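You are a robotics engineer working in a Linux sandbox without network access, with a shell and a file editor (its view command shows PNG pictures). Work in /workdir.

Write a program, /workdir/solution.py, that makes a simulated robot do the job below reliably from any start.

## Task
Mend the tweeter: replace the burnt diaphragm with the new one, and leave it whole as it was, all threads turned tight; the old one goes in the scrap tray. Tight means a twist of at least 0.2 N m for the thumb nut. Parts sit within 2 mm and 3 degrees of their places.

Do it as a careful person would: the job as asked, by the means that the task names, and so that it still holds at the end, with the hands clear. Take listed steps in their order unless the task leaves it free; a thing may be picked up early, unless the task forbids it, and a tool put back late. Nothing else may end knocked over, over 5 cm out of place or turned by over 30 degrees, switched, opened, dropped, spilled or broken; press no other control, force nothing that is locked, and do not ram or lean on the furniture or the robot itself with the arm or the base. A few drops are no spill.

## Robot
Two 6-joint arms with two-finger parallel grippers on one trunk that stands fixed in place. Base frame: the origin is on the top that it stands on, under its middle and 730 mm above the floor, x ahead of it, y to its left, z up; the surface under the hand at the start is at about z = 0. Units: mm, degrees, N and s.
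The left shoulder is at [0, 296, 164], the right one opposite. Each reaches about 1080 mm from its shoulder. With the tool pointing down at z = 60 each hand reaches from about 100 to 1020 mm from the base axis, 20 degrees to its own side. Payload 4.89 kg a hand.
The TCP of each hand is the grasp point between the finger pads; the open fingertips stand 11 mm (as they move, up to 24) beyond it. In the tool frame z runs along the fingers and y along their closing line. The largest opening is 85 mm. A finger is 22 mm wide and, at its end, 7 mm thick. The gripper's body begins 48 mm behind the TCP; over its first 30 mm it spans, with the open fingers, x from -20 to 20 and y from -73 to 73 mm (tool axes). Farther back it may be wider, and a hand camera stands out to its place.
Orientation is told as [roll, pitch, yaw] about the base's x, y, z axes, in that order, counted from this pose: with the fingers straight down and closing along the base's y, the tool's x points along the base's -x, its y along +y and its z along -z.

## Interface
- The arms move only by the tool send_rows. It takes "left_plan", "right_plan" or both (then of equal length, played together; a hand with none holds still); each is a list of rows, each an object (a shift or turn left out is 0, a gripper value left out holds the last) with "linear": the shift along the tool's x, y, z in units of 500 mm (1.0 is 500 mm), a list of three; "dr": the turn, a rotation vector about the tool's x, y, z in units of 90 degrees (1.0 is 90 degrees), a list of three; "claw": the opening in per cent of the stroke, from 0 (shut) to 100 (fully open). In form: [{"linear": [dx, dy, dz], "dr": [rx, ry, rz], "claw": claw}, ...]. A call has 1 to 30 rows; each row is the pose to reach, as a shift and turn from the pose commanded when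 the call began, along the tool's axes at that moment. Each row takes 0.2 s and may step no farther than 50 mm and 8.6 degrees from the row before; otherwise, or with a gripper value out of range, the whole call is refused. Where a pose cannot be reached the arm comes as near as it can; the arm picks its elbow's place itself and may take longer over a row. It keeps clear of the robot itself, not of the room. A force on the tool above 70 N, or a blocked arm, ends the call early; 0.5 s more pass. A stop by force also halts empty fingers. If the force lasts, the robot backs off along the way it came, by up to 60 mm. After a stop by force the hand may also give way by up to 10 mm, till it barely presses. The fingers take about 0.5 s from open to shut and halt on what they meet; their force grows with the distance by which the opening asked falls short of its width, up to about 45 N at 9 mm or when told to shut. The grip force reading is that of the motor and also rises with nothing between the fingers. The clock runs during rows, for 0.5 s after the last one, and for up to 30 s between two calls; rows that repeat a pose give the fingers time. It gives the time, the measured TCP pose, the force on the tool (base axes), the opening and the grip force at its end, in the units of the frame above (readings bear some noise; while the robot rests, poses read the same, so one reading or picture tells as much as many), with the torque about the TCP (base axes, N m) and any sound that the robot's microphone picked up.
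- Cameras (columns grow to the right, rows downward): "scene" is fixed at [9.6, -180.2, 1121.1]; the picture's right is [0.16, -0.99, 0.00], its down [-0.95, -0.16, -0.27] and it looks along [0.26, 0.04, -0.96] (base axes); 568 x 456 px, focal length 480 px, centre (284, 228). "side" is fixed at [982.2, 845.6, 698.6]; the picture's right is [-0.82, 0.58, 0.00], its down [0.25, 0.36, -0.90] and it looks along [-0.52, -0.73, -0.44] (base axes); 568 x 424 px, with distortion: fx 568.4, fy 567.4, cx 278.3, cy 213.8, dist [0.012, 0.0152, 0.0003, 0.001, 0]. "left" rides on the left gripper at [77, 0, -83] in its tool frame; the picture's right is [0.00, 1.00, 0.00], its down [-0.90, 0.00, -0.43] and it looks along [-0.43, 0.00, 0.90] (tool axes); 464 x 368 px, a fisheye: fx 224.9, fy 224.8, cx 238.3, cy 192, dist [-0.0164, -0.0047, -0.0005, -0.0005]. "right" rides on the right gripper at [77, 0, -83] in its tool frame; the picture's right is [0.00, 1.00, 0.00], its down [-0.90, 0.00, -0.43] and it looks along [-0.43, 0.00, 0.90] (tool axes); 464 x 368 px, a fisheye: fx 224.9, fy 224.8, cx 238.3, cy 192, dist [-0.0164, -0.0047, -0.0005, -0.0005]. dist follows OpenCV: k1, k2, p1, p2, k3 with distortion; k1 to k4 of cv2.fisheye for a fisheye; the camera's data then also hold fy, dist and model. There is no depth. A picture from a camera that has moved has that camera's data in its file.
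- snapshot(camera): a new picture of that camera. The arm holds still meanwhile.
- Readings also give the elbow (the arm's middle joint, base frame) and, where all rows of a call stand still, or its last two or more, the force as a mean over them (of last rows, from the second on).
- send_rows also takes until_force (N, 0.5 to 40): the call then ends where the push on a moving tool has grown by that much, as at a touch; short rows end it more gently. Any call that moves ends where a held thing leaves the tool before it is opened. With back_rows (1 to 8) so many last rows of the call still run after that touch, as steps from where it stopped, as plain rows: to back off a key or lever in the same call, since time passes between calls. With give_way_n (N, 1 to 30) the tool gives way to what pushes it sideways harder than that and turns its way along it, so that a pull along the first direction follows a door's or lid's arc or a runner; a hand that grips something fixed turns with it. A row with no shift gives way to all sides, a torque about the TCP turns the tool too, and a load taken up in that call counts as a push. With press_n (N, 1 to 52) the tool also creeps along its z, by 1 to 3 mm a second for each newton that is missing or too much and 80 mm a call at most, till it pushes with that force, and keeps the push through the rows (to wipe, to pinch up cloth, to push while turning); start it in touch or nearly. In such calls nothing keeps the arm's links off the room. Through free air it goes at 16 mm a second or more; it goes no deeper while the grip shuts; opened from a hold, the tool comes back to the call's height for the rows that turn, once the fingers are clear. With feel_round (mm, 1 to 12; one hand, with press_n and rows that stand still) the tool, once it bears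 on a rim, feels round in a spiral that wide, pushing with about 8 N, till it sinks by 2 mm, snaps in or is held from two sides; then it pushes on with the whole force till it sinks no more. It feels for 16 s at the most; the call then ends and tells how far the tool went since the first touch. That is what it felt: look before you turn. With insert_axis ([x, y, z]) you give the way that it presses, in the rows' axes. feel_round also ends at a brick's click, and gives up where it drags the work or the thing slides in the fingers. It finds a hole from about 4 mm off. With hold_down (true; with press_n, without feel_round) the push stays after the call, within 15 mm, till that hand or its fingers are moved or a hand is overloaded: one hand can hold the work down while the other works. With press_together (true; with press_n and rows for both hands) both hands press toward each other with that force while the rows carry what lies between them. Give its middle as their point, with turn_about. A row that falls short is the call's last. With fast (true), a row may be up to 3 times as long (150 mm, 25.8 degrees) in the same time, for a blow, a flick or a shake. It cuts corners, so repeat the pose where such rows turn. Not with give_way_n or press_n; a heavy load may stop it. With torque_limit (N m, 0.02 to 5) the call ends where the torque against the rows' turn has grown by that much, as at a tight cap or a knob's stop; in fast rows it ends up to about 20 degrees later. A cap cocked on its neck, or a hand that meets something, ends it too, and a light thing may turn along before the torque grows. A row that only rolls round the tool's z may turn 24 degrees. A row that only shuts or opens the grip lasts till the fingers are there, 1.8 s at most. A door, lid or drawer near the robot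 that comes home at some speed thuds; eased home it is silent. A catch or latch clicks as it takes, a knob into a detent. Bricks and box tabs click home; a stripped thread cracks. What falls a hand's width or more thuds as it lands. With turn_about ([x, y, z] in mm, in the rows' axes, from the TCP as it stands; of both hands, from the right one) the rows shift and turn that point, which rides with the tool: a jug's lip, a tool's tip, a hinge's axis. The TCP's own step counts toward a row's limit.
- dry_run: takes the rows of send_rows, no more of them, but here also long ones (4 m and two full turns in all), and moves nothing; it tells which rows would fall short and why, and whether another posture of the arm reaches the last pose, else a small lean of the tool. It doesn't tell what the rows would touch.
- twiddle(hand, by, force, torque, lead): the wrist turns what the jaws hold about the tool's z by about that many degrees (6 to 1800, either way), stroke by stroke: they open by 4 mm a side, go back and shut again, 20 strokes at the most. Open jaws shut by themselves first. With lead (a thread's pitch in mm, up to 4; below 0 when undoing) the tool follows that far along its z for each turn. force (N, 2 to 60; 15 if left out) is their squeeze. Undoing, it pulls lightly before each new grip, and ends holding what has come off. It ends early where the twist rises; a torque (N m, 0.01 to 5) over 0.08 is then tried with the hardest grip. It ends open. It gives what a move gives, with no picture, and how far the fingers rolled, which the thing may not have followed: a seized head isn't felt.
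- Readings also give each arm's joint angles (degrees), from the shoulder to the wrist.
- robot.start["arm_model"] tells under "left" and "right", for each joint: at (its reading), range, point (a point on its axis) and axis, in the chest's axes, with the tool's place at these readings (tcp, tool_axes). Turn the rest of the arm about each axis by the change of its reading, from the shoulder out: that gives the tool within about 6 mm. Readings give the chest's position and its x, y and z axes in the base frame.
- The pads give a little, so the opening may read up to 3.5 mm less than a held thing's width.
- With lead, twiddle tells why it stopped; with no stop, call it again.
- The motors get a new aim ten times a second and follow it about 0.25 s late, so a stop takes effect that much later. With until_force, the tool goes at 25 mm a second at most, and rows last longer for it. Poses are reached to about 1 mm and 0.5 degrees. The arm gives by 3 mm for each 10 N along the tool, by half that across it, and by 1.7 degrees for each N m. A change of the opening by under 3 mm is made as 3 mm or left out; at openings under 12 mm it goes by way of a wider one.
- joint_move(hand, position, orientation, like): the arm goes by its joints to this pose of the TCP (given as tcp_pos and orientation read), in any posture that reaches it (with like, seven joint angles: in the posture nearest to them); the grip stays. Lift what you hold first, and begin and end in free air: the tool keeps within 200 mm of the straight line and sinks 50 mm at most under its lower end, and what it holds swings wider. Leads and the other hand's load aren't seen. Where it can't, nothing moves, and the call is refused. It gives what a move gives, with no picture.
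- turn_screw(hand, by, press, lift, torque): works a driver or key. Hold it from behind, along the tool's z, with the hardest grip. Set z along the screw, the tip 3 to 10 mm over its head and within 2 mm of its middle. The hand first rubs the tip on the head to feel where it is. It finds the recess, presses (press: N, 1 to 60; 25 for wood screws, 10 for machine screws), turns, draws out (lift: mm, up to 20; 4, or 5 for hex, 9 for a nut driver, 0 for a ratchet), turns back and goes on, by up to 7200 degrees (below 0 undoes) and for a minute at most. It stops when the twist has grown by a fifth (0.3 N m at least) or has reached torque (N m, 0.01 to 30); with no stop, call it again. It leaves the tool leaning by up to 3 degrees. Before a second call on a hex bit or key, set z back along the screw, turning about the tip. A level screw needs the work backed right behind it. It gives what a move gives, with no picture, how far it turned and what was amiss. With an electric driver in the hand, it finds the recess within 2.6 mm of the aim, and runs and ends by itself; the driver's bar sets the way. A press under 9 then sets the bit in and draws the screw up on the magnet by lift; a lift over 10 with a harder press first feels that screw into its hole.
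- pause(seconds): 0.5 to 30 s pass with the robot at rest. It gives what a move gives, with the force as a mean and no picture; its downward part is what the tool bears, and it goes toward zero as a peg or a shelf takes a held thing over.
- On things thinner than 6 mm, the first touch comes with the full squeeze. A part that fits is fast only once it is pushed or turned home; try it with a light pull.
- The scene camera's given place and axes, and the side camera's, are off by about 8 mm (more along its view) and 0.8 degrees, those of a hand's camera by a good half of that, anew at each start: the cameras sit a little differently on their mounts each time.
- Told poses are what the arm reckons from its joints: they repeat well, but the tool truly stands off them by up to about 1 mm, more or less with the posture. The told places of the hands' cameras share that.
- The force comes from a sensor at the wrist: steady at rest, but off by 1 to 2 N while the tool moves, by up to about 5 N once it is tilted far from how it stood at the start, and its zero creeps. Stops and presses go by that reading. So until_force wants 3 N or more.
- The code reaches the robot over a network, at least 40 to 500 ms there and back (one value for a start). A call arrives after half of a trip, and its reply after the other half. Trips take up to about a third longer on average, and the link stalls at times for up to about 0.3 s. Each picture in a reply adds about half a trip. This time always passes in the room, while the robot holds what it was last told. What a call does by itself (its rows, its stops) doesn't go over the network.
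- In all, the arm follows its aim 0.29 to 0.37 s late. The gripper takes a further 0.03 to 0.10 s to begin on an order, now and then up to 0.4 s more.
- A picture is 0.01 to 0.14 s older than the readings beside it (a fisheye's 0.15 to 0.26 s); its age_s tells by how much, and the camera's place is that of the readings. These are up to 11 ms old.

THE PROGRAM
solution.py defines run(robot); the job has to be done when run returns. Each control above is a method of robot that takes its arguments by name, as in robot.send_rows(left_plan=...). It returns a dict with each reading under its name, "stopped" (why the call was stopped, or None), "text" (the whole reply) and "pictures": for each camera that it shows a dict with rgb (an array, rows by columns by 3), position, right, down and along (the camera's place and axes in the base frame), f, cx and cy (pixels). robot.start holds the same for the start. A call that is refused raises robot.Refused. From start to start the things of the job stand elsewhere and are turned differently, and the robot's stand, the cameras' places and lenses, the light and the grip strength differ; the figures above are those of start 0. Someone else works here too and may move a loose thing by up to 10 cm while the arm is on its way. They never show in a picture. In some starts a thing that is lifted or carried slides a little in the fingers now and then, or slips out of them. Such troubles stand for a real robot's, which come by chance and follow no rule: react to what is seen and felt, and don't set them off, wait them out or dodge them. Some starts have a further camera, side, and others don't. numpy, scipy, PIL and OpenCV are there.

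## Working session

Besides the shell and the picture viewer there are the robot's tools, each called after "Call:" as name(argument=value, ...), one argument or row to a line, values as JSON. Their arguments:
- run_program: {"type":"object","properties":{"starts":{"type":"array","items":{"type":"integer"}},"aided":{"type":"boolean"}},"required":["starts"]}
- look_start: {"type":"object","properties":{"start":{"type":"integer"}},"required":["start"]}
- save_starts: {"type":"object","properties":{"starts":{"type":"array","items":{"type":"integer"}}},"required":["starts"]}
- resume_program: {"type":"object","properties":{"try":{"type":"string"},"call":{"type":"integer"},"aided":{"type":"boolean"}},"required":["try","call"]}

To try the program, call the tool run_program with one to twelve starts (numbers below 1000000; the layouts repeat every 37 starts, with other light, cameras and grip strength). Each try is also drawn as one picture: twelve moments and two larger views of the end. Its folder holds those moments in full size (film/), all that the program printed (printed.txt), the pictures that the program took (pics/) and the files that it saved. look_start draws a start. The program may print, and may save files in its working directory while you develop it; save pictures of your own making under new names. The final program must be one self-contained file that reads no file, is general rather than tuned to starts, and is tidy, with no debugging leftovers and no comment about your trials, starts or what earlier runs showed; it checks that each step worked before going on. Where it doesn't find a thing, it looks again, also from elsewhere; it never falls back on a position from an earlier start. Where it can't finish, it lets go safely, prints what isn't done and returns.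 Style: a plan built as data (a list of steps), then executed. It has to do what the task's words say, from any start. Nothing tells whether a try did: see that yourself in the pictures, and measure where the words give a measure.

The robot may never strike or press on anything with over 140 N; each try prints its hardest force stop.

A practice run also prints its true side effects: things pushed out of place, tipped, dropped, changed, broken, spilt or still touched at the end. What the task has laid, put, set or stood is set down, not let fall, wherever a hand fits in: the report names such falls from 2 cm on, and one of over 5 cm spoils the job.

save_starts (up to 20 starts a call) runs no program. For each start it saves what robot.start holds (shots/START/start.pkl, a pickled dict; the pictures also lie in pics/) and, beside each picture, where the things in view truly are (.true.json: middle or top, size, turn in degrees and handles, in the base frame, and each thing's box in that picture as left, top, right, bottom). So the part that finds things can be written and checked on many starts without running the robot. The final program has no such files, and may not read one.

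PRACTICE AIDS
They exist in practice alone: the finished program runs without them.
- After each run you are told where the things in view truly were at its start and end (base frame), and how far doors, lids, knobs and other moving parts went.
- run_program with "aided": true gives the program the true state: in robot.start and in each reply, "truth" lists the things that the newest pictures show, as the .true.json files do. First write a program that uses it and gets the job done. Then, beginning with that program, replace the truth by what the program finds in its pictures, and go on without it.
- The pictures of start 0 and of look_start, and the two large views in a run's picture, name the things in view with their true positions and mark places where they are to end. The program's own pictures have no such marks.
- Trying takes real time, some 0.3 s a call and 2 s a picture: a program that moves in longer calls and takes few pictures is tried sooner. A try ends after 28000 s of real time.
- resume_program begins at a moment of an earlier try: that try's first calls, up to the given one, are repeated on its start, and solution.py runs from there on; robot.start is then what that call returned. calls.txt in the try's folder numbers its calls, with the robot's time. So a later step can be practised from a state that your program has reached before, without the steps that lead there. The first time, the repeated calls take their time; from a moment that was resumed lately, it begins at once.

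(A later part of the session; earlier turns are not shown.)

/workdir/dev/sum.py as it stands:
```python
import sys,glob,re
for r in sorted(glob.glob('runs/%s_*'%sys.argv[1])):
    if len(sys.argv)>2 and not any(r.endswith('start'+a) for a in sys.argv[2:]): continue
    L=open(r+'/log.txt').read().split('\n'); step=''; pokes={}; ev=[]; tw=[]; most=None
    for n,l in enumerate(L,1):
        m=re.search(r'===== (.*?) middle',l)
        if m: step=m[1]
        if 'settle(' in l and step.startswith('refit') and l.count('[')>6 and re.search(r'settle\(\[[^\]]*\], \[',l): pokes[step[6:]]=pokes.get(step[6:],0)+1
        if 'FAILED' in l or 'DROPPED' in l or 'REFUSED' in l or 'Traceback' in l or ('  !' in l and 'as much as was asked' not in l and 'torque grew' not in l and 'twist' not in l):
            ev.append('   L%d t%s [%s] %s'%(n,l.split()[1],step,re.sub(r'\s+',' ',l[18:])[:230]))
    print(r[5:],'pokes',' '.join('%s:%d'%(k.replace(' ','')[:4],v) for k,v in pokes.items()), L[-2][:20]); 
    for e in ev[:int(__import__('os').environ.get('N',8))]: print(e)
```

Call:
run_program(
  starts=[409319,1065,1066,1057,1054,1061,1047,1017,1022,1000,162674,463411],
  aided=true,
)

```text
start 409319: the program ran to its end; ended at 1208 s after 696 calls; force stops 0; side effects: none; picture: runs/034_start409319/film.png
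truly, at the start (base frame, mm): tweeter magnet middle [233.0, -80.0, 45.0], turned -75.0 degrees; diaphragm middle [392.0, 169.0, 15.0], turned -89.0 degrees; back cover middle [233.0, -80.0, 73.0], turned -75.0 degrees; thumb nut middle [278.0, -68.0, 96.0], turned -75.0 degrees; thumb nut middle [201.0, -47.0, 96.0], turned -75.0 degrees; thumb nut middle [221.0, -124.0, 96.0], turned -75.0 degrees; scrap top [213.0, 181.0, 4.0], turned -112.0 degrees; tweeter leaflet middle [594.0, 30.0, 133.0], turned -90.0 degrees; duster middle [411.0, -269.0, 17.0], its own corners [[501.0, -216.0, 1.0], [453.0, -267.0, 1.0], [425.0, -354.0, 2.0], [424.0, -280.0, 47.0]], 30% lying open; white spares tray middle [392.0, 169.0, 8.0], turned -89.0 degrees; red band t-shirt middle [268.0, -487.0, 27.0], its own corners (two of the hem, then the upper outer ends) [[188.0, -450.0, 2.0], [296.0, -590.0, 2.0], [317.0, -529.0, 25.0], [260.0, -394.0, 1.0]], the middle of its top edge [347.0, -508.0, 2.0], 21% lying open
truly, at the end (base frame, mm): tweeter magnet middle [234.0, -82.0, 45.0], turned -77.0 degrees; diaphragm middle [234.0, -82.0, 59.0], turned -76.0 degrees; back cover middle [235.0, -82.0, 73.0], turned -77.0 degrees; thumb nut middle [279.0, -71.0, 96.0], turned -88.0 degrees; thumb nut middle [203.0, -48.0, 96.0], turned 174.0 degrees; thumb nut middle [221.0, -126.0, 96.0], turned -86.0 degrees; burnt diaphragm middle [211.0, 180.0, 15.0], turned -90.0 degrees; scrap top [213.0, 181.0, 4.0], turned -112.0 degrees; duster middle [411.0, -269.0, 17.0], its own corners [[501.0, -216.0, 1.0], [453.0, -267.0, 1.0], [425.0, -354.0, 2.0], [424.0, -280.0, 47.0]], 30% lying open; scrap tray middle [213.0, 181.0, 12.0], turned -112.0 degrees

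start 1065: the program ran to its end; ended at 1311 s after 707 calls; force stops 0; side effects: none; picture: runs/034_start1065/film.png
truly, at the start (base frame, mm): tweeter magnet middle [289.0, -94.0, 45.0], turned -47.0 degrees; diaphragm middle [403.0, 194.0, 15.0], turned -95.0 degrees; back cover middle [289.0, -94.0, 73.0], turned -47.0 degrees; thumb nut middle [323.0, -63.0, 96.0], turned -47.0 degrees; thumb nut middle [245.0, -81.0, 96.0], turned -47.0 degrees; thumb nut middle [299.0, -139.0, 96.0], turned -47.0 degrees; scrap top [219.0, 188.0, 4.0], turned -83.0 degrees; tweeter leaflet middle [594.0, 30.0, 133.0], turned -90.0 degrees; white spares tray middle [403.0, 194.0, 8.0], turned -95.0 degrees; duster middle [411.0, -269.0, 17.0], its own corners [[500.0, -216.0, 1.0], [453.0, -267.0, 1.0], [425.0, -354.0, 2.0], [423.0, -280.0, 47.0]], 30% lying open; scrap tray middle [219.0, 188.0, 12.0], turned -83.0 degrees
truly, at the end (base frame, mm): tweeter magnet middle [288.0, -94.0, 45.0], turned -48.0 degrees; diaphragm middle [288.0, -93.0, 59.0], turned -113.0 degrees; back cover middle [288.0, -93.0, 73.0], turned -48.0 degrees; thumb nut middle [322.0, -63.0, 96.0], turned -56.0 degrees; thumb nut middle [245.0, -80.0, 96.0], turned -63.0 degrees; thumb nut middle [298.0, -139.0, 96.0], turned 37.0 degrees; burnt diaphragm middle [221.0, 189.0, 15.0], turned -30.0 degrees; scrap top [219.0, 188.0, 4.0], turned -83.0 degrees; duster middle [411.0, -269.0, 17.0], its own corners [[500.0, -216.0, 1.0], [453.0, -267.0, 1.0], [425.0, -354.0, 2.0], [423.0, -280.0, 47.0]], 30% lying open; tweeter leaflet middle [594.0, 30.0, 133.0], turned -90.0 degrees

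start 1066: the program ran to its end; ended at 1068 s after 640 calls; force stops 0; side effects: none; picture: runs/034_start1066/film.png
truly, at the start (base frame, mm): tweeter magnet middle [286.0, -23.0, 45.0], turned -150.0 degrees; diaphragm middle [399.0, 179.0, 15.0], turned -94.0 degrees; back cover middle [286.0, -23.0, 73.0], turned -150.0 degrees; thumb nut middle [309.0, -63.0, 96.0], turned -150.0 degrees; thumb nut middle [309.0, 17.0, 96.0], turned -150.0 degrees; thumb nut middle [240.0, -23.0, 96.0], turned -150.0 degrees; scrap top [220.0, 184.0, 4.0], turned -76.0 degrees; tweeter leaflet middle [594.0, 30.0, 133.0], turned -90.0 degrees; duster middle [411.0, -269.0, 17.0], its own corners [[500.0, -216.0, 1.0], [453.0, -267.0, 1.0], [425.0, -354.0, 2.0], [423.0, -280.0, 47.0]], 30% lying open; white spares tray middle [399.0, 179.0, 8.0], turned -94.0 degrees
truly, at the end (base frame, mm): tweeter magnet middle [286.0, -22.0, 45.0], turned -150.0 degrees; diaphragm middle [286.0, -22.0, 59.0], turned -93.0 degrees; back cover middle [285.0, -21.0, 73.0], turned -149.0 degrees; thumb nut middle [309.0, -62.0, 96.0], turned -160.0 degrees; thumb nut middle [308.0, 18.0, 96.0], turned 102.0 degrees; thumb nut middle [240.0, -22.0, 96.0], turned 102.0 degrees; burnt diaphragm middle [220.0, 185.0, 15.0], turned -150.0 degrees; scrap top [220.0, 184.0, 4.0], turned -76.0 degrees; tweeter leaflet middle [594.0, 30.0, 133.0], turned -90.0 degrees; duster middle [411.0, -269.0, 17.0], its own corners [[500.0, -216.0, 1.0], [453.0, -267.0, 1.0], [425.0, -354.0, 2.0], [423.0, -280.0, 47.0]], 30% lying open; white spares tray middle [399.0, 179.0, 8.0], turned -94.0 degrees; scrap tray middle [220.0, 184.0, 12.0], turned -76.0 degrees

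start 1057: the program ran to its end; ended at 1233 s after 717 calls; force stops 0; side effects: none; picture: runs/034_start1057/film.png
truly, at the start (base frame, mm): tweeter magnet middle [296.0, -82.0, 45.0], turned -114.0 degrees; diaphragm middle [415.0, 194.0, 15.0], turned -90.0 degrees; back cover middle [296.0, -82.0, 73.0], turned -114.0 degrees; thumb nut middle [338.0, -101.0, 96.0], turned -114.0 degrees; thumb nut middle [291.0, -36.0, 96.0], turned -114.0 degrees; thumb nut middle [259.0, -108.0, 96.0], turned -114.0 degrees; scrap top [248.0, 187.0, 4.0], turned -80.0 degrees; tweeter leaflet middle [594.0, 30.0, 133.0], turned -90.0 degrees; white spares tray middle [415.0, 194.0, 8.0], turned -90.0 degrees; duster middle [411.0, -269.0, 17.0], its own corners [[500.0, -216.0, 1.0], [453.0, -267.0, 1.0], [425.0, -354.0, 2.0], [423.0, -280.0, 47.0]], 30% lying open; scrap tray middle [248.0, 187.0, 12.0], turned -80.0 degrees
truly, at the end (base frame, mm): tweeter magnet middle [295.0, -82.0, 45.0], turned -115.0 degrees; diaphragm middle [295.0, -82.0, 59.0], turned -115.0 degrees; back cover middle [295.0, -82.0, 73.0], turned -115.0 degrees; thumb nut middle [337.0, -102.0, 96.0], turned -117.0 degrees; thumb nut middle [291.0, -37.0, 96.0], turned -139.0 degrees; thumb nut middle [257.0, -109.0, 96.0], turned -119.0 degrees; burnt diaphragm middle [249.0, 187.0, 15.0], turned -90.0 degrees; scrap top [248.0, 187.0, 4.0], turned -80.0 degrees; duster middle [411.0, -269.0, 17.0], its own corners [[500.0, -216.0, 1.0], [453.0, -267.0, 1.0], [425.0, -354.0, 2.0], [423.0, -280.0, 47.0]], 30% lying open; tweeter leaflet middle [594.0, 30.0, 133.0], turned -90.0 degrees; scrap tray middle [248.0, 187.0, 12.0], turned -80.0 degrees; white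 spares tray middle [415.0, 194.0, 8.0], turned -90.0 degrees

start 1054: the program ran to its end; ended at 1216 s after 678 calls; force stops 0; side effects: none; picture: runs/034_start1054/film.png
truly, at the start (base frame, mm): tweeter magnet middle [305.0, -84.0, 45.0], turned -150.0 degrees; diaphragm middle [404.0, 167.0, 15.0], turned -94.0 degrees; back cover middle [305.0, -84.0, 73.0], turned -150.0 degrees; thumb nut middle [328.0, -123.0, 96.0], turned -150.0 degrees; thumb nut middle [328.0, -44.0, 96.0], turned -150.0 degrees; thumb nut middle [259.0, -84.0, 96.0], turned -150.0 degrees; scrap top [188.0, 161.0, 4.0], turned -99.0 degrees; tweeter leaflet middle [592.0, 28.0, 133.0], turned -89.0 degrees; duster middle [411.0, -269.0, 17.0], its own corners [[500.0, -216.0, 1.0], [453.0, -267.0, 1.0], [425.0, -354.0, 2.0], [423.0, -280.0, 47.0]], 30% lying open; white spares tray middle [404.0, 167.0, 8.0], turned -94.0 degrees; red band t-shirt middle [268.0, -488.0, 27.0], its own corners (two of the hem, then the upper outer ends) [[188.0, -450.0, 2.0], [296.0, -590.0, 2.0], [317.0, -529.0, 25.0], [260.0, -394.0, 1.0]], the middle of its top edge [347.0, -509.0, 2.0], 21% lying open
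truly, at the end (base frame, mm): tweeter magnet middle [304.0, -84.0, 45.0], turned -151.0 degrees; diaphragm middle [304.0, -84.0, 59.0], turned -95.0 degrees; back cover middle [303.0, -84.0, 73.0], turned -151.0 degrees; thumb nut middle [326.0, -124.0, 96.0], turned -69.0 degrees; thumb nut middle [327.0, -45.0, 96.0], turned -162.0 degrees; thumb nut middle [258.0, -83.0, 96.0], turned -164.0 degrees; burnt diaphragm middle [188.0, 162.0, 15.0], turned -150.0 degrees; scrap top [188.0, 161.0, 4.0], turned -99.0 degrees; duster middle [411.0, -269.0, 17.0], its own corners [[500.0, -216.0, 1.0], [453.0, -267.0, 1.0], [425.0, -354.0, 2.0], [423.0, -280.0, 47.0]], 30% lying open; tweeter leaflet middle [592.0, 28.0, 133.0], turned -89.0 degrees; white spares tray middle [404.0, 167.0, 8.0], turned -94.0 degrees

start 1061: the program ran to its end; ended at 1115 s after 686 calls; force stops 0; side effects: none; picture: runs/034_start1061/film.png
truly, at the start (base frame, mm): tweeter magnet middle [233.0, -80.0, 45.0], turned -75.0 degrees; diaphragm middle [392.0, 169.0, 15.0], turned -89.0 degrees; back cover middle [233.0, -80.0, 73.0], turned -75.0 degrees; thumb nut middle [278.0, -68.0, 96.0], turned -75.0 degrees; thumb nut middle [201.0, -47.0, 96.0], turned -75.0 degrees; thumb nut middle [221.0, -124.0, 96.0], turned -75.0 degrees; scrap top [213.0, 181.0, 4.0], turned -112.0 degrees; tweeter leaflet middle [594.0, 30.0, 133.0], turned -90.0 degrees; white spares tray middle [392.0, 169.0, 8.0], turned -89.0 degrees; duster middle [411.0, -269.0, 17.0], its own corners [[500.0, -216.0, 1.0], [453.0, -267.0, 1.0], [425.0, -354.0, 2.0], [423.0, -280.0, 47.0]], 30% lying open; red band t-shirt middle [268.0, -488.0, 27.0], its own corners (two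 of the hem, then the upper outer ends) [[188.0, -450.0, 2.0], [296.0, -590.0, 2.0], [317.0, -529.0, 25.0], [260.0, -394.0, 1.0]], the middle of its top edge [347.0, -509.0, 2.0], 21% lying open
truly, at the end (base frame, mm): tweeter magnet middle [233.0, -79.0, 45.0], turned -76.0 degrees; diaphragm middle [233.0, -79.0, 59.0], turned -75.0 degrees; back cover middle [233.0, -79.0, 73.0], turned -76.0 degrees; thumb nut middle [277.0, -68.0, 96.0], turned -94.0 degrees; thumb nut middle [201.0, -46.0, 96.0], turned 176.0 degrees; thumb nut middle [220.0, -123.0, 96.0], turned -94.0 degrees; burnt diaphragm middle [213.0, 181.0, 15.0], turned -90.0 degrees; scrap top [213.0, 181.0, 4.0], turned -112.0 degrees; duster middle [411.0, -269.0, 17.0], its own corners [[500.0, -216.0, 1.0], [453.0, -267.0, 1.0], [425.0, -354.0, 2.0], [423.0, -280.0, 47.0]], 30% lying open; scrap tray middle [213.0, 181.0, 12.0], turned -112.0 degrees

start 1047: the program ran to its end; ended at 1066 s after 700 calls; force stops 0; side effects: none; picture: runs/034_start1047/film.png
truly, at the start (base frame, mm): tweeter magnet middle [158.0, -136.0, 45.0], turned -54.0 degrees; diaphragm middle [411.0, 186.0, 15.0], turned -88.0 degrees; back cover middle [158.0, -136.0, 73.0], turned -54.0 degrees; thumb nut middle [195.0, -109.0, 96.0], turned -54.0 degrees; thumb nut middle [116.0, -117.0, 96.0], turned -54.0 degrees; thumb nut middle [163.0, -182.0, 96.0], turned -54.0 degrees; scrap top [216.0, 179.0, 4.0], turned -59.0 degrees; tweeter leaflet middle [594.0, 30.0, 133.0], turned -90.0 degrees; white spares tray middle [411.0, 186.0, 8.0], turned -88.0 degrees; red band t-shirt middle [268.0, -488.0, 27.0], its own corners (two of the hem, then the upper outer ends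) [[188.0, -450.0, 2.0], [296.0, -590.0, 2.0], [317.0, -529.0, 25.0], [260.0, -394.0, 1.0]], the middle of its top edge [347.0, -509.0, 2.0], 21% lying open; duster middle [411.0, -269.0, 17.0], its own corners [[500.0, -216.0, 1.0], [453.0, -267.0, 1.0], [425.0, -354.0, 2.0], [423.0, -280.0, 47.0]], 30% lying open; scrap tray middle [216.0, 179.0, 12.0], turned -59.0 degrees
truly, at the end (base frame, mm): tweeter magnet middle [155.0, -135.0, 45.0], turned -55.0 degrees; diaphragm middle [155.0, -135.0, 59.0], turned -112.0 degrees; back cover middle [155.0, -135.0, 73.0], turned -55.0 degrees; thumb nut middle [193.0, -109.0, 96.0], turned -156.0 degrees; thumb nut middle [113.0, -115.0, 96.0], turned -170.0 degrees; thumb nut middle [159.0, -181.0, 96.0], turned -68.0 degrees; burnt diaphragm middle [215.0, 180.0, 15.0], turned -30.0 degrees; scrap top [216.0, 179.0, 4.0], turned -59.0 degrees; duster middle [411.0, -269.0, 17.0], its own corners [[500.0, -216.0, 1.0], [453.0, -267.0, 1.0], [425.0, -354.0, 2.0], [423.0, -280.0, 47.0]], 30% lying open

start 1017: the program ran to its end; ended at 1273 s after 693 calls; force stops 0; side effects: none; picture: runs/034_start1017/film.png
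truly, at the start (base frame, mm): tweeter magnet middle [305.0, -84.0, 45.0], turned -150.0 degrees; diaphragm middle [404.0, 167.0, 15.0], turned -94.0 degrees; back cover middle [305.0, -84.0, 73.0], turned -150.0 degrees; thumb nut middle [328.0, -123.0, 96.0], turned -150.0 degrees; thumb nut middle [328.0, -44.0, 96.0], turned -150.0 degrees; thumb nut middle [259.0, -84.0, 96.0], turned -150.0 degrees; scrap top [188.0, 161.0, 4.0], turned -99.0 degrees; tweeter leaflet middle [592.0, 28.0, 133.0], turned -89.0 degrees; white spares tray middle [404.0, 167.0, 8.0], turned -94.0 degrees; duster middle [411.0, -269.0, 17.0], its own corners [[500.0, -216.0, 1.0], [453.0, -267.0, 1.0], [425.0, -354.0, 2.0], [423.0, -280.0, 47.0]], 30% lying open
truly, at the end (base frame, mm): tweeter magnet middle [303.0, -82.0, 45.0], turned -150.0 degrees; diaphragm middle [304.0, -83.0, 59.0], turned -94.0 degrees; back cover middle [304.0, -82.0, 73.0], turned -150.0 degrees; thumb nut middle [326.0, -122.0, 96.0], turned -65.0 degrees; thumb nut middle [327.0, -43.0, 96.0], turned -161.0 degrees; thumb nut middle [257.0, -82.0, 96.0], turned -160.0 degrees; burnt diaphragm middle [188.0, 162.0, 15.0], turned -150.0 degrees; scrap top [188.0, 161.0, 4.0], turned -99.0 degrees; duster middle [411.0, -269.0, 17.0], its own corners [[500.0, -216.0, 1.0], [453.0, -267.0, 1.0], [425.0, -354.0, 2.0], [423.0, -280.0, 47.0]], 30% lying open; tweeter leaflet middle [592.0, 28.0, 133.0], turned -89.0 degrees; white spares tray middle [404.0, 167.0, 8.0], turned -94.0 degrees

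start 1022: the program ran to its end; ended at 1038 s after 635 calls; force stops 0; side effects: none; picture: runs/034_start1022/film.png
truly, at the start (base frame, mm): tweeter magnet middle [294.0, -123.0, 45.0], turned -97.0 degrees; diaphragm middle [402.0, 199.0, 15.0], turned -79.0 degrees; back cover middle [294.0, -123.0, 73.0], turned -97.0 degrees; thumb nut middle [339.0, -129.0, 96.0], turned -97.0 degrees; thumb nut middle [276.0, -81.0, 96.0], turned -97.0 degrees; thumb nut middle [266.0, -160.0, 96.0], turned -97.0 degrees; scrap top [206.0, 171.0, 4.0], turned -119.0 degrees; tweeter leaflet middle [594.0, 30.0, 133.0], turned -90.0 degrees; red band t-shirt middle [268.0, -487.0, 27.0], its own corners (two of the hem, then the upper outer ends) [[188.0, -450.0, 2.0], [296.0, -590.0, 2.0], [317.0, -529.0, 25.0], [260.0, -394.0, 1.0]], the middle of its top edge [347.0, -508.0, 2.0], 21% lying open; duster middle [411.0, -269.0, 17.0], its own corners [[501.0, -216.0, 1.0], [453.0, -267.0, 1.0], [425.0, -354.0, 2.0], [424.0, -280.0, 47.0]], 30% lying open; white spares tray middle [402.0, 199.0, 8.0], turned -79.0 degrees
truly, at the end (base frame, mm): tweeter magnet middle [294.0, -125.0, 45.0], turned -99.0 degrees; diaphragm middle [294.0, -125.0, 59.0], turned -89.0 degrees; back cover middle [294.0, -125.0, 73.0], turned -99.0 degrees; thumb nut middle [340.0, -132.0, 96.0], turned -73.0 degrees; thumb nut middle [278.0, -82.0, 96.0], turned -110.0 degrees; thumb nut middle [265.0, -160.0, 96.0], turned -14.0 degrees; burnt diaphragm middle [206.0, 171.0, 15.0], turned -90.0 degrees; scrap top [206.0, 171.0, 4.0], turned -119.0 degrees; duster middle [411.0, -269.0, 17.0], its own corners [[501.0, -216.0, 1.0], [453.0, -267.0, 1.0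], [425.0, -354.0, 2.0], [424.0, -280.0, 47.0]], 30% lying open; tweeter leaflet middle [594.0, 30.0, 133.0], turned -90.0 degrees

start 1000: the program ran to its end; ended at 1151 s after 662 calls; force stops 0; side effects: none; picture: runs/034_start1000/film.png
truly, at the start (base frame, mm): tweeter magnet middle [211.0, -103.0, 45.0], turned -72.0 degrees; diaphragm middle [401.0, 182.0, 15.0], turned -90.0 degrees; back cover middle [211.0, -103.0, 73.0], turned -72.0 degrees; thumb nut middle [254.0, -89.0, 96.0], turned -72.0 degrees; thumb nut middle [176.0, -72.0, 96.0], turned -72.0 degrees; thumb nut middle [201.0, -148.0, 96.0], turned -72.0 degrees; scrap top [245.0, 187.0, 4.0], turned -95.0 degrees; tweeter leaflet middle [594.0, 30.0, 133.0], turned -90.0 degrees; duster middle [411.0, -269.0, 17.0], its own corners [[501.0, -216.0, 1.0], [453.0, -267.0, 1.0], [425.0, -354.0, 2.0], [424.0, -280.0, 47.0]], 30% lying open; red band t-shirt middle [268.0, -487.0, 27.0], its own corners (two of the hem, then the upper outer ends) [[188.0, -450.0, 2.0], [296.0, -590.0, 2.0], [317.0, -529.0, 25.0], [260.0, -394.0, 1.0]], the middle of its top edge [347.0, -508.0, 2.0], 21% lying open; white spares tray middle [401.0, 182.0, 8.0], turned -90.0 degrees
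truly, at the end (base frame, mm): tweeter magnet middle [210.0, -102.0, 45.0], turned -73.0 degrees; diaphragm middle [210.0, -102.0, 59.0], turned -72.0 degrees; back cover middle [210.0, -102.0, 73.0], turned -73.0 degrees; thumb nut middle [254.0, -89.0, 96.0], turned -84.0 degrees; thumb nut middle [176.0, -71.0, 96.0], turned 180.0 degrees; thumb nut middle [200.0, -147.0, 96.0], turned -84.0 degrees; burnt diaphragm middle [246.0, 188.0, 15.0], turned -90.0 degrees; scrap top [245.0, 187.0, 4.0], turned -95.0 degrees; duster middle [411.0, -269.0, 17.0], its own corners [[501.0, -216.0, 1.0], [453.0, -267.0, 1.0], [425.0, -354.0, 2.0], [424.0, -280.0, 47.0]], 30% lying open

start 162674: the program ran to its end; ended at 1164 s after 762 calls; force stops 0; side effects: none; picture: runs/034_start162674/film.png
truly, at the start (base frame, mm): tweeter magnet middle [208.0, 9.0, 45.0], turned -96.0 degrees; diaphragm middle [398.0, 154.0, 15.0], turned -91.0 degrees; back cover middle [208.0, 9.0, 73.0], turned -96.0 degrees; thumb nut middle [254.0, 4.0, 96.0], turned -96.0 degrees; thumb nut middle [189.0, 51.0, 96.0], turned -96.0 degrees; thumb nut middle [181.0, -29.0, 96.0], turned -96.0 degrees; scrap top [201.0, 170.0, 4.0], turned -86.0 degrees; tweeter leaflet middle [591.0, 39.0, 133.0], turned -88.0 degrees; white spares tray middle [398.0, 154.0, 8.0], turned -91.0 degrees; duster middle [411.0, -269.0, 17.0], its own corners [[501.0, -216.0, 1.0], [453.0, -267.0, 1.0], [425.0, -354.0, 2.0], [424.0, -280.0, 47.0]], 30% lying open
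truly, at the end (base frame, mm): tweeter magnet middle [207.0, 9.0, 45.0], turned -97.0 degrees; diaphragm middle [207.0, 9.0, 59.0], turned -97.0 degrees; back cover middle [206.0, 10.0, 73.0], turned -97.0 degrees; thumb nut middle [252.0, 4.0, 96.0], turned 153.0 degrees; thumb nut middle [189.0, 51.0, 96.0], turned -37.0 degrees; thumb nut middle [179.0, -28.0, 96.0], turned 150.0 degrees; burnt diaphragm middle [202.0, 171.0, 15.0], turned -90.0 degrees; scrap top [201.0, 170.0, 4.0], turned -86.0 degrees; scrap tray middle [201.0, 170.0, 12.0], turned -86.0 degrees; white spares tray middle [398.0, 154.0, 8.0], turned -91.0 degrees; tweeter leaflet middle [591.0, 39.0, 133.0], turned -88.0 degrees; string wax stick middle [-35.0, 110.0, 28.0], turned 163.0 degrees; duster middle [411.0, -269.0, 17.0], its own corners [[501.0, -216.0, 1.0], [453.0, -267.0, 1.0], [425.0, -354.0, 2.0], [424.0, -280.0, 47.0]], 30% lying open

start 463411: the program ran to its end; ended at 1140 s after 668 calls; force stops 0; side effects: none; picture: runs/034_start463411/film.png
truly, at the start (base frame, mm): tweeter magnet middle [294.0, -123.0, 45.0], turned -97.0 degrees; diaphragm middle [402.0, 199.0, 15.0], turned -79.0 degrees; back cover middle [294.0, -123.0, 73.0], turned -97.0 degrees; thumb nut middle [339.0, -129.0, 96.0], turned -97.0 degrees; thumb nut middle [276.0, -81.0, 96.0], turned -97.0 degrees; thumb nut middle [266.0, -160.0, 96.0], turned -97.0 degrees; scrap top [206.0, 171.0, 4.0], turned -119.0 degrees; tweeter leaflet middle [594.0, 30.0, 133.0], turned -90.0 degrees; duster middle [411.0, -269.0, 17.0], its own corners [[500.0, -216.0, 1.0], [453.0, -267.0, 1.0], [425.0, -354.0, 2.0], [423.0, -280.0, 47.0]], 30% lying open; white spares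 tray middle [402.0, 199.0, 8.0], turned -79.0 degrees; red band t-shirt middle [268.0, -488.0, 27.0], its own corners (two of the hem, then the upper outer ends) [[188.0, -450.0, 2.0], [296.0, -590.0, 2.0], [317.0, -529.0, 25.0], [260.0, -394.0, 1.0]], the middle of its top edge [347.0, -509.0, 2.0], 21% lying open
truly, at the end (base frame, mm): tweeter magnet middle [295.0, -124.0, 45.0], turned -99.0 degrees; diaphragm middle [295.0, -124.0, 59.0], turned -88.0 degrees; back cover middle [295.0, -124.0, 73.0], turned -99.0 degrees; thumb nut middle [340.0, -132.0, 96.0], turned -14.0 degrees; thumb nut middle [279.0, -81.0, 96.0], turned -113.0 degrees; thumb nut middle [266.0, -160.0, 96.0], turned -12.0 degrees; burnt diaphragm middle [205.0, 170.0, 15.0], turned -90.0 degrees; scrap top [206.0, 171.0, 4.0], turned -119.0 degrees; duster middle [411.0, -269.0, 17.0], its own corners [[500.0, -216.0, 1.0], [453.0, -267.0, 1.0], [425.0, -354.0, 2.0], [423.0, -280.0, 47.0]], 30% lying open; tweeter leaflet middle [594.0, 30.0, 133.0], turned -90.0 degrees
```

```bash
cd /workdir && cp src/main.py solution.py && md5sum solution.py && python3 dev/sum.py 034; for r in runs/034_*; do echo -n "$r printed: "; wc -c < $r/printed.txt; done
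```

```text
5722321b1e6c543ccb0ef1d23066136b  solution.py
034_start1000 pokes newd:1 ring:2 cove:1 nut1:2 nut2:1 nut3:1  662 1151.2  2371  E
034_start1017 pokes newd:2 ring:2 cove:1 nut1:1 nut2:12 nut3:1  693 1272.5  2701  E
034_start1022 pokes newd:1 ring:1 cove:1 nut1:1 nut2:1 nut3:1  635 1038.0  2247  E
034_start1047 pokes newd:9 ring:1 cove:1 nut1:1 nut2:1 nut3:1  700 1066.3  2279  E
034_start1054 pokes newd:1 ring:1 cove:1 nut1:7 nut2:1 nut3:1  678 1216.3  2532  E
034_start1057 pokes newd:1 ring:1 cove:2 nut1:8 nut2:1 nut3:2  717 1233.2  2534  E
   L407 t625.5 [refit cover]  FAILED the cover doesn't go in
   L503 t755.8 [refit nut 1]  FAILED the nut 1 doesn't go in
034_start1061 pokes newd:2 ring:3 cove:1 nut1:2 nut2:1 nut3:1  686 1114.7  2344  E
034_start1065 pokes newd:2 ring:6 cove:1 nut1:1 nut2:2 nut3:1  707 1310.7  2804  E
034_start1066 pokes newd:1 ring:1 cove:1 nut1:1 nut2:1 nut3:1  640 1067.8  2260  E
034_start162674 pokes newd:1 ring:1 cove:2 nut1:6 nut2:1 nut3:1  762 1164.0  2439  E
   L414 t589.7 [refit cover]  FAILED the cover doesn't go in
   L443 t618.9 [refit cover]  FAILED the cover has moved
   L454 t626.4 [refit cover]  FAILED the cover isn't where it should be
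034_start409319 pokes newd:1 ring:1 cove:1 nut1:1 nut2:7 nut3:1  696 1207.7  2546  E
034_start463411 pokes newd:4 ring:2 cove:1 nut1:1 nut2:1 nut3:1  668 1140.2  2371  E
runs/034_start1000 printed: 0
runs/034_start1017 printed: 0
runs/034_start1022 printed: 0
runs/034_start1047 printed: 0
runs/034_start1054 printed: 0
runs/034_start1057 printed: 0
runs/034_start1061 printed: 0
runs/034_start1065 printed: 0
runs/034_start1066 printed: 0
runs/034_start162674 printed: 0
runs/034_start409319 printed: 0
runs/034_start463411 printed: 0
```

```bash
cd /workdir && sed -n 378,420p runs/034_start1057/log.txt | cut -c1-260 | grep -v '  truth'; echo ...; sed -n 480,506p runs/034_start1057/log.txt | cut -c1-220| grep -v '  truth'
```

```text
 340  597.2  1223        find pale 36 base 0.0 score 0.96 [296.67 -82.67] [0.04 0.04]
 340  597.2  1223      threefold 95.23
 340  597.2  1223    find brass 22.5 base 60 score 0.63 [296.39 -82.49] [-0.28  0.18]
 340  597.2  1223  ===== refit cover middle [296.67 -82.67] studs 95.23092594835907 lead [0.02 0.11]
 340  597.2  1223  locate_tweeter()
 340  597.2  1223    locate(tweeter)
 342  598.8  1226        find pale 36 base 0.0 score 0.96 [296.61 -82.66] [-0.06  0.01]
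 342  598.8  1226      threefold 95.22
 343  598.8  1227  between_studs() -> -24.78 A[0.4 0.2 0.  0.4] P[372.0, -83.8, 170.0] O[0.2, 0.1, -0.4] F[0.59, 0.74, -0.05] T[-0.11, 0.09, 0.05] w70.0 gf0
 345  601.3  1230    find light 5.6 base 0 score 0.97 [372.53  39.94] [-0.02  0.09]
 346  601.3  1231  first_free(cover, gen) -> [372.53  39.94  60.     0.     0.     0.  ] A[ 0.2 -0.2  0.1  0.3] P[448.1, 39.1, 169.9] O[0.1, 0.2, -0.3] F[1.3, 0.6, -0.2] T[-0.09, 0.19, 0.02] w70.0 gf0
 346  601.3  1231  reach_for(cover, 0.00)
 347  603.1  1232    grip(59.00) -> None A[0.3 0.1 0.1 0.3] P[448.0, 38.8, 169.9] O[0.2, 0.1, -0.3] F[1.22, 0.54, -0.25] T[-0.07, 0.18, 0.02] w58.8 gf0
 350  607.6  1237    settle([372.53  39.94  79.     0.     0.     0.  ]) -> None A[ 0.   0.1 -0.1  0.3] P[372.5, 39.8, 79.1] O[0.2, 0.1, -0.3] F[0.7, 0.8, -0.1] T[-0.12, 0.13, 0.03] w58.8 gf0
 351  607.6  1238      find light 5.6 base 0 score 0.73 [372.4   39.94] [-0.13  0.  ]
 352  610.6  1242    feel(57, 3, 5) -> False A[ 0.2  0.  -0.3  0.4] P[372.3, 39.9, 57.3] O[0.2, 0.1, -0.4] F[1.0, 1.1, -0.1] T[-0.19, 0.14, 0.02] w58.8 gf0
 353  611.8  1244  grip(36.00) -> None A[ 0.3  0.1 -0.4  0.3] P[372.2, 39.8, 57.4] O[0.2, 0.1, -0.3] F[0.74, 0.95, 0.61] T[-0.37, 0.27, 0.0] w45.9 gf40
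 353  611.8  1244  underside [-0.43  0.   57.4 ] upward [ 0.  0. -1.]
 353  611.8  1244    threefold 119.76
 353  611.8  1244  insert(-24.84, 48)
 353  611.8  1244    carry([296.64 -82.55], -24.84)
 357  620.9  1260    feel(132.40, 5, 4) -> False A[ 0.2 -0.5 -0.1  0.1] P[296.4, -82.1, 132.5] O[0.1, 0.2, -24.9] F[0.7, 1.0, -1.7] T[-0.13, 0.13, 0.03] w45.6 gf39
 359  623.8  1265    settle([296.64 -82.55 129.4    0.     0.   -24.84], [-0.43  0.   57.4 ]) -> None A[ 0.1  0.1 -0.3  0.1] P[296.1, -82.5, 129.7] O[0.1, 0.2, -24.9] F[0.6, 0.8, -1.8] T[-0.13, 0.09, 0.04] w45.6 gf39
 360  625.5  1269      ! stopped in row 5 (right hand): the force on the tool changed by as much as was asked; the commanded pose now lies on the row's line, as far along as the tool got
 360  625.5  1269    feel(102.40, 1, 3) -> True A[0.2 0.  0.  0.1] P[296.0, -82.4, 127.5] O[0.1, 0.2, -24.9] F[1.0, 0.9, -1.6] T[-0.14, 0.17, 0.04] w45.6 gf39
 360  625.5  1269    TROUBLE in insert the cover doesn't go in A[0.2 0.  0.  0.1] P[296.0, -82.4, 127.5] O[0.1, 0.2, -24.9] F[1.0, 0.9, -1.6] T[-0.14, 0.17, 0.04] w45.6 gf39
 360  625.5  1269  FAILED the cover doesn't go in
 360  625.5  1269  ===== tidy_up middle [296.61 -82.66] studs 95.21560768969357 lead [0.02 0.11]
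 360  625.5  1269  free_spot(cover) -> [372.  40.] A[0.2 0.  0.  0.1] P[296.0, -82.4, 127.5] O[0.1, 0.2, -24.9] F[1.0, 0.9, -1.6] T[-0.14, 0.17, 0.04] w45.6 gf39
 360  625.5  1269  set_down([372.  40.], 0)
 361  625.5  1269    first_free(cover, gen) -> [371.61  40.    62.63   0.     0.     0.  ] A[0.2 0.  0.  0.1] P[296.0, -82.4, 127.5] O[0.1, 0.2, -24.9] F[1.0, 0.9, -1.6] T[-0.14, 0.17, 0.04] w45.6 gf39
 361  625.5  1269    carry([371.61  40.  ], 0.00, 0)
 366  636.2  1288    feel(65.63, 5, 4) -> False A[-0.2  0.   0.3  0.2] P[371.8, 40.0, 65.3] O[0.0, 0.2, -0.2] F[0.6, 0.8, -1.7] T[-0.15, 0.08, 0.04] w45.6 gf39
 367  637.7  1291      ! stopped in row 4 (right hand): the force on the tool changed by as much as was asked; the commanded pose now lies on the row's line, as far along as the tool got
 367  637.7  1291    feel(42.63, 1.20, 3) -> True A[-0.3 -0.2  0.   0.2] P[371.9, 40.2, 64.3] O[0.0, 0.2, -0.2] F[1.2, 1.0, -1.6] T[-0.16, 0.19, 0.06] w45.6 gf39
 368  639.0  1293    grip(58) -> None A[-0.2 -0.2  0.4  0.2] P[371.8, 40.2, 63.9] O[0.1, 0.2, -0.2] F[0.93, 0.92, 0.3] T[-0.14, 0.15, 0.06] w58.1 gf0
 369  640.8  1295    release(cover, 0) -> None A[-0.2 -0.1  0.3  0.2] P[371.8, 40.1, 88.6] O[0.1, 0.2, -0.2] F[0.7, 1.2, -0.4] T[-0.19, 0.12, 0.02] w58.1 gf0
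 372  643.9  1300      find light 5.6 base 0 score 0.94 [371.7   39.78] [-0.43 -0.41]
 372  643.9  1300  ===== refit cover middle [296.61 -82.66] studs 95.21560768969357 lead [0.02 0.11]
...
 420  712.2  1413      settle([292.15 -37.21 141.4    0.     0.     0.  ], [-0.1  0.  44.4]) -> None A[-0.3  0.3 -0.2  0. ] P[292.4, -37.5, 141.6] O[0.1, 0.2, 0.0] F[0.6, 0.9, -0.3] T[-0.12, 0.1, 0.03] w25.5 gf36
 421  715.1  1420        ! stopped in row 11 (right hand): the force on the tool changed by as much as was asked; the commanded pose now lies on the row's line, as far along as the tool got
 421  715.1  1420      feel(126.40, 1, 3) -> True A[-0.1 -0.2  0.   0. ] P[292.2, -37.0, 131.9] O[0.1, 0.3, 0.0] F[-0.8, 2.7, 0.0] T[-0.16, 0.13, 0.05] w25.5 gf36
 423  718.0  1427      settle([292.25 -37.61 136.4    0.     0.     0.  ], [-0.1  0.  44.4]) -> None A[-0.4 -0.  -0.7 -0. ] P[292.6, -37.6, 137.1] O[0.0, 0.2, 0.0] F[0.7, 0.6, -0.2] T[-0.1, 0.1, 0.04] w25.5 gf36
 424  720.0  1432        ! stopped in row 7 (right hand): the force on the tool changed by as much as was asked; the commanded pose now lies on the row's line, as far along as the tool got
 424  720.0  1432      feel(126.40, 1, 3) -> True A[-0.  -0.6  0.   0. ] P[292.2, -37.0, 131.7] O[0.1, 0.2, 0.0] F[1.3, 1.6, -2.3] T[-0.08, 0.11, 0.04] w25.5 gf36
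 426  722.9  1439      settle([292.25 -37.71 136.4    0.     0.     0.  ], [-0.1  0.  44.4]) -> None A[-0.3  0.2 -0.6  0. ] P[292.5, -37.9, 137.0] O[0.0, 0.2, 0.0] F[1.1, 0.8, -0.5] T[-0.1, 0.14, 0.02] w25.5 gf36
 427  724.6  1443        ! stopped in row 5 (right hand): the force on the tool changed by as much as was asked; the commanded pose now lies on the row's line, as far along as the tool got
 427  724.6  1443      feel(126.40, 1, 3) -> True A[-0.3 -0.   0.  -0. ] P[292.5, -37.7, 134.9] O[0.0, 0.2, 0.0] F[1.1, 0.9, -0.3] T[-0.13, 0.18, 0.03] w25.5 gf36
 430  728.8  1453      settle([291.55 -37.61 136.4    0.     0.     0.  ], [-0.1  0.  44.4]) -> None A[-0.  -0.2  0.1  0. ] P[291.5, -37.4, 136.3] O[0.0, 0.2, 0.0] F[0.3, 1.1, -0.5] T[-0.16, 0.07, 0.02] w25.5 gf37
 431  730.7  1458        ! stopped in row 6 (right hand): the force on the tool changed by as much as was asked; the commanded pose now lies on the row's line, as far along as the tool got
 431  730.7  1458      feel(126.40, 1, 3) -> True A[-0.  -0.5  0.   0. ] P[291.5, -37.1, 132.2] O[0.1, 0.3, 0.0] F[0.6, 1.8, 0.2] T[-0.14, 0.22, 0.06] w25.5 gf36
 437  739.4  1476      settle([291.65 -37.81 136.4    0.     0.     0.  ], [-0.1  0.  44.4]) -> None A[ 0.1 -0.2 -0.4  0. ] P[291.5, -37.6, 136.8] O[0.0, 0.2, 0.0] F[0.6, 1.1, -0.6] T[-0.17, 0.08, 0.04] w25.5 gf36
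 438  741.4  1482        ! stopped in row 6 (right hand): the force on the tool changed by as much as was asked; the commanded pose now lies on the row's line, as far along as the tool got
 438  741.4  1482      feel(126.40, 1, 3) -> True A[ 0.6 -0.7  0.   0. ] P[291.0, -37.1, 132.1] O[0.1, 0.2, 0.0] F[0.4, 1.3, 0.6] T[-0.14, 0.09, 0.04] w25.5 gf36
 442  747.2  1493      settle([291.65 -37.91 136.4    0.     0.     0.  ], [-0.1  0.  44.4]) -> None A[-0.3  0.2 -0.7 -0. ] P[291.9, -38.1, 137.1] O[0.0, 0.2, 0.0] F[0.9, 1.4, -0.3] T[-0.2, 0.12, 0.04] w25.5 gf36
 443  748.8  1497        ! stopped in row 5 (right hand): the force on the tool changed by as much as was asked; the commanded pose now lies on the row's line, as far along as the tool got
 443  748.8  1497      feel(126.40, 1, 3) -> True A[-0.2 -0.   0.   0. ] P[291.8, -37.9, 135.2] O[0.0, 0.2, 0.0] F[0.7, 1.3, -0.1] T[-0.21, 0.09, 0.01] w25.5 gf36
 447  754.4  1509      settle([292.95 -37.01 136.4    0.     0.     0.  ], [-0.1  0.  44.4]) -> None A[-0.2  0.1  0.   0. ] P[293.1, -37.1, 136.4] O[0.0, 0.2, 0.0] F[0.8, 0.8, -0.7] T[-0.12, 0.12, 0.04] w25.5 gf36
 448  755.8  1513        ! stopped in row 4 (right hand): the force on the tool changed by as much as was asked; the commanded pose now lies on the row's line, as far along as the tool got
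 448  755.8  1513      feel(126.40, 1, 3) -> True A[-0.2 -0.2  0.   0. ] P[293.1, -36.8, 135.4] O[0.0, 0.3, 0.0] F[0.3, 1.0, 0.2] T[-0.2, 0.13, 0.03] w25.5 gf36
 448  755.8  1513      TROUBLE in insert the nut 1 doesn't go in A[-0.2 -0.2  0.   0. ] P[293.1, -36.8, 135.4] O[0.0, 0.3, 0.0] F[0.3, 1.0, 0.2] T[-0.2, 0.13, 0.03] w25.5 gf36
 448  755.8  1513    TROUBLE in screw_on the nut 1 doesn't go in A[-0.2 -0.2  0.   0. ] P[293.1, -36.8, 135.4] O[0.0, 0.3, 0.0] F[0.3, 1.0, 0.2] T[-0.2, 0.13, 0.03] w25.5 gf36
 448  755.8  1513  FAILED the nut 1 doesn't go in
 448  755.8  1513  ===== tidy_up middle [296.44 -83.02] studs 95.27913815714419 lead [-0.05 -0.  ]
 448  755.8  1513  free_spot(nut 1) -> [256.  56.] A[-0.2 -0.2  0.   0. ] P[293.1, -36.8, 135.4] O[0.0, 0.3, 0.0] F[0.3, 1.0, 0.2] T[-0.2, 0.13, 0.03] w25.5 gf36
 448  755.8  1513  set_down([256.  56.], 0)
```

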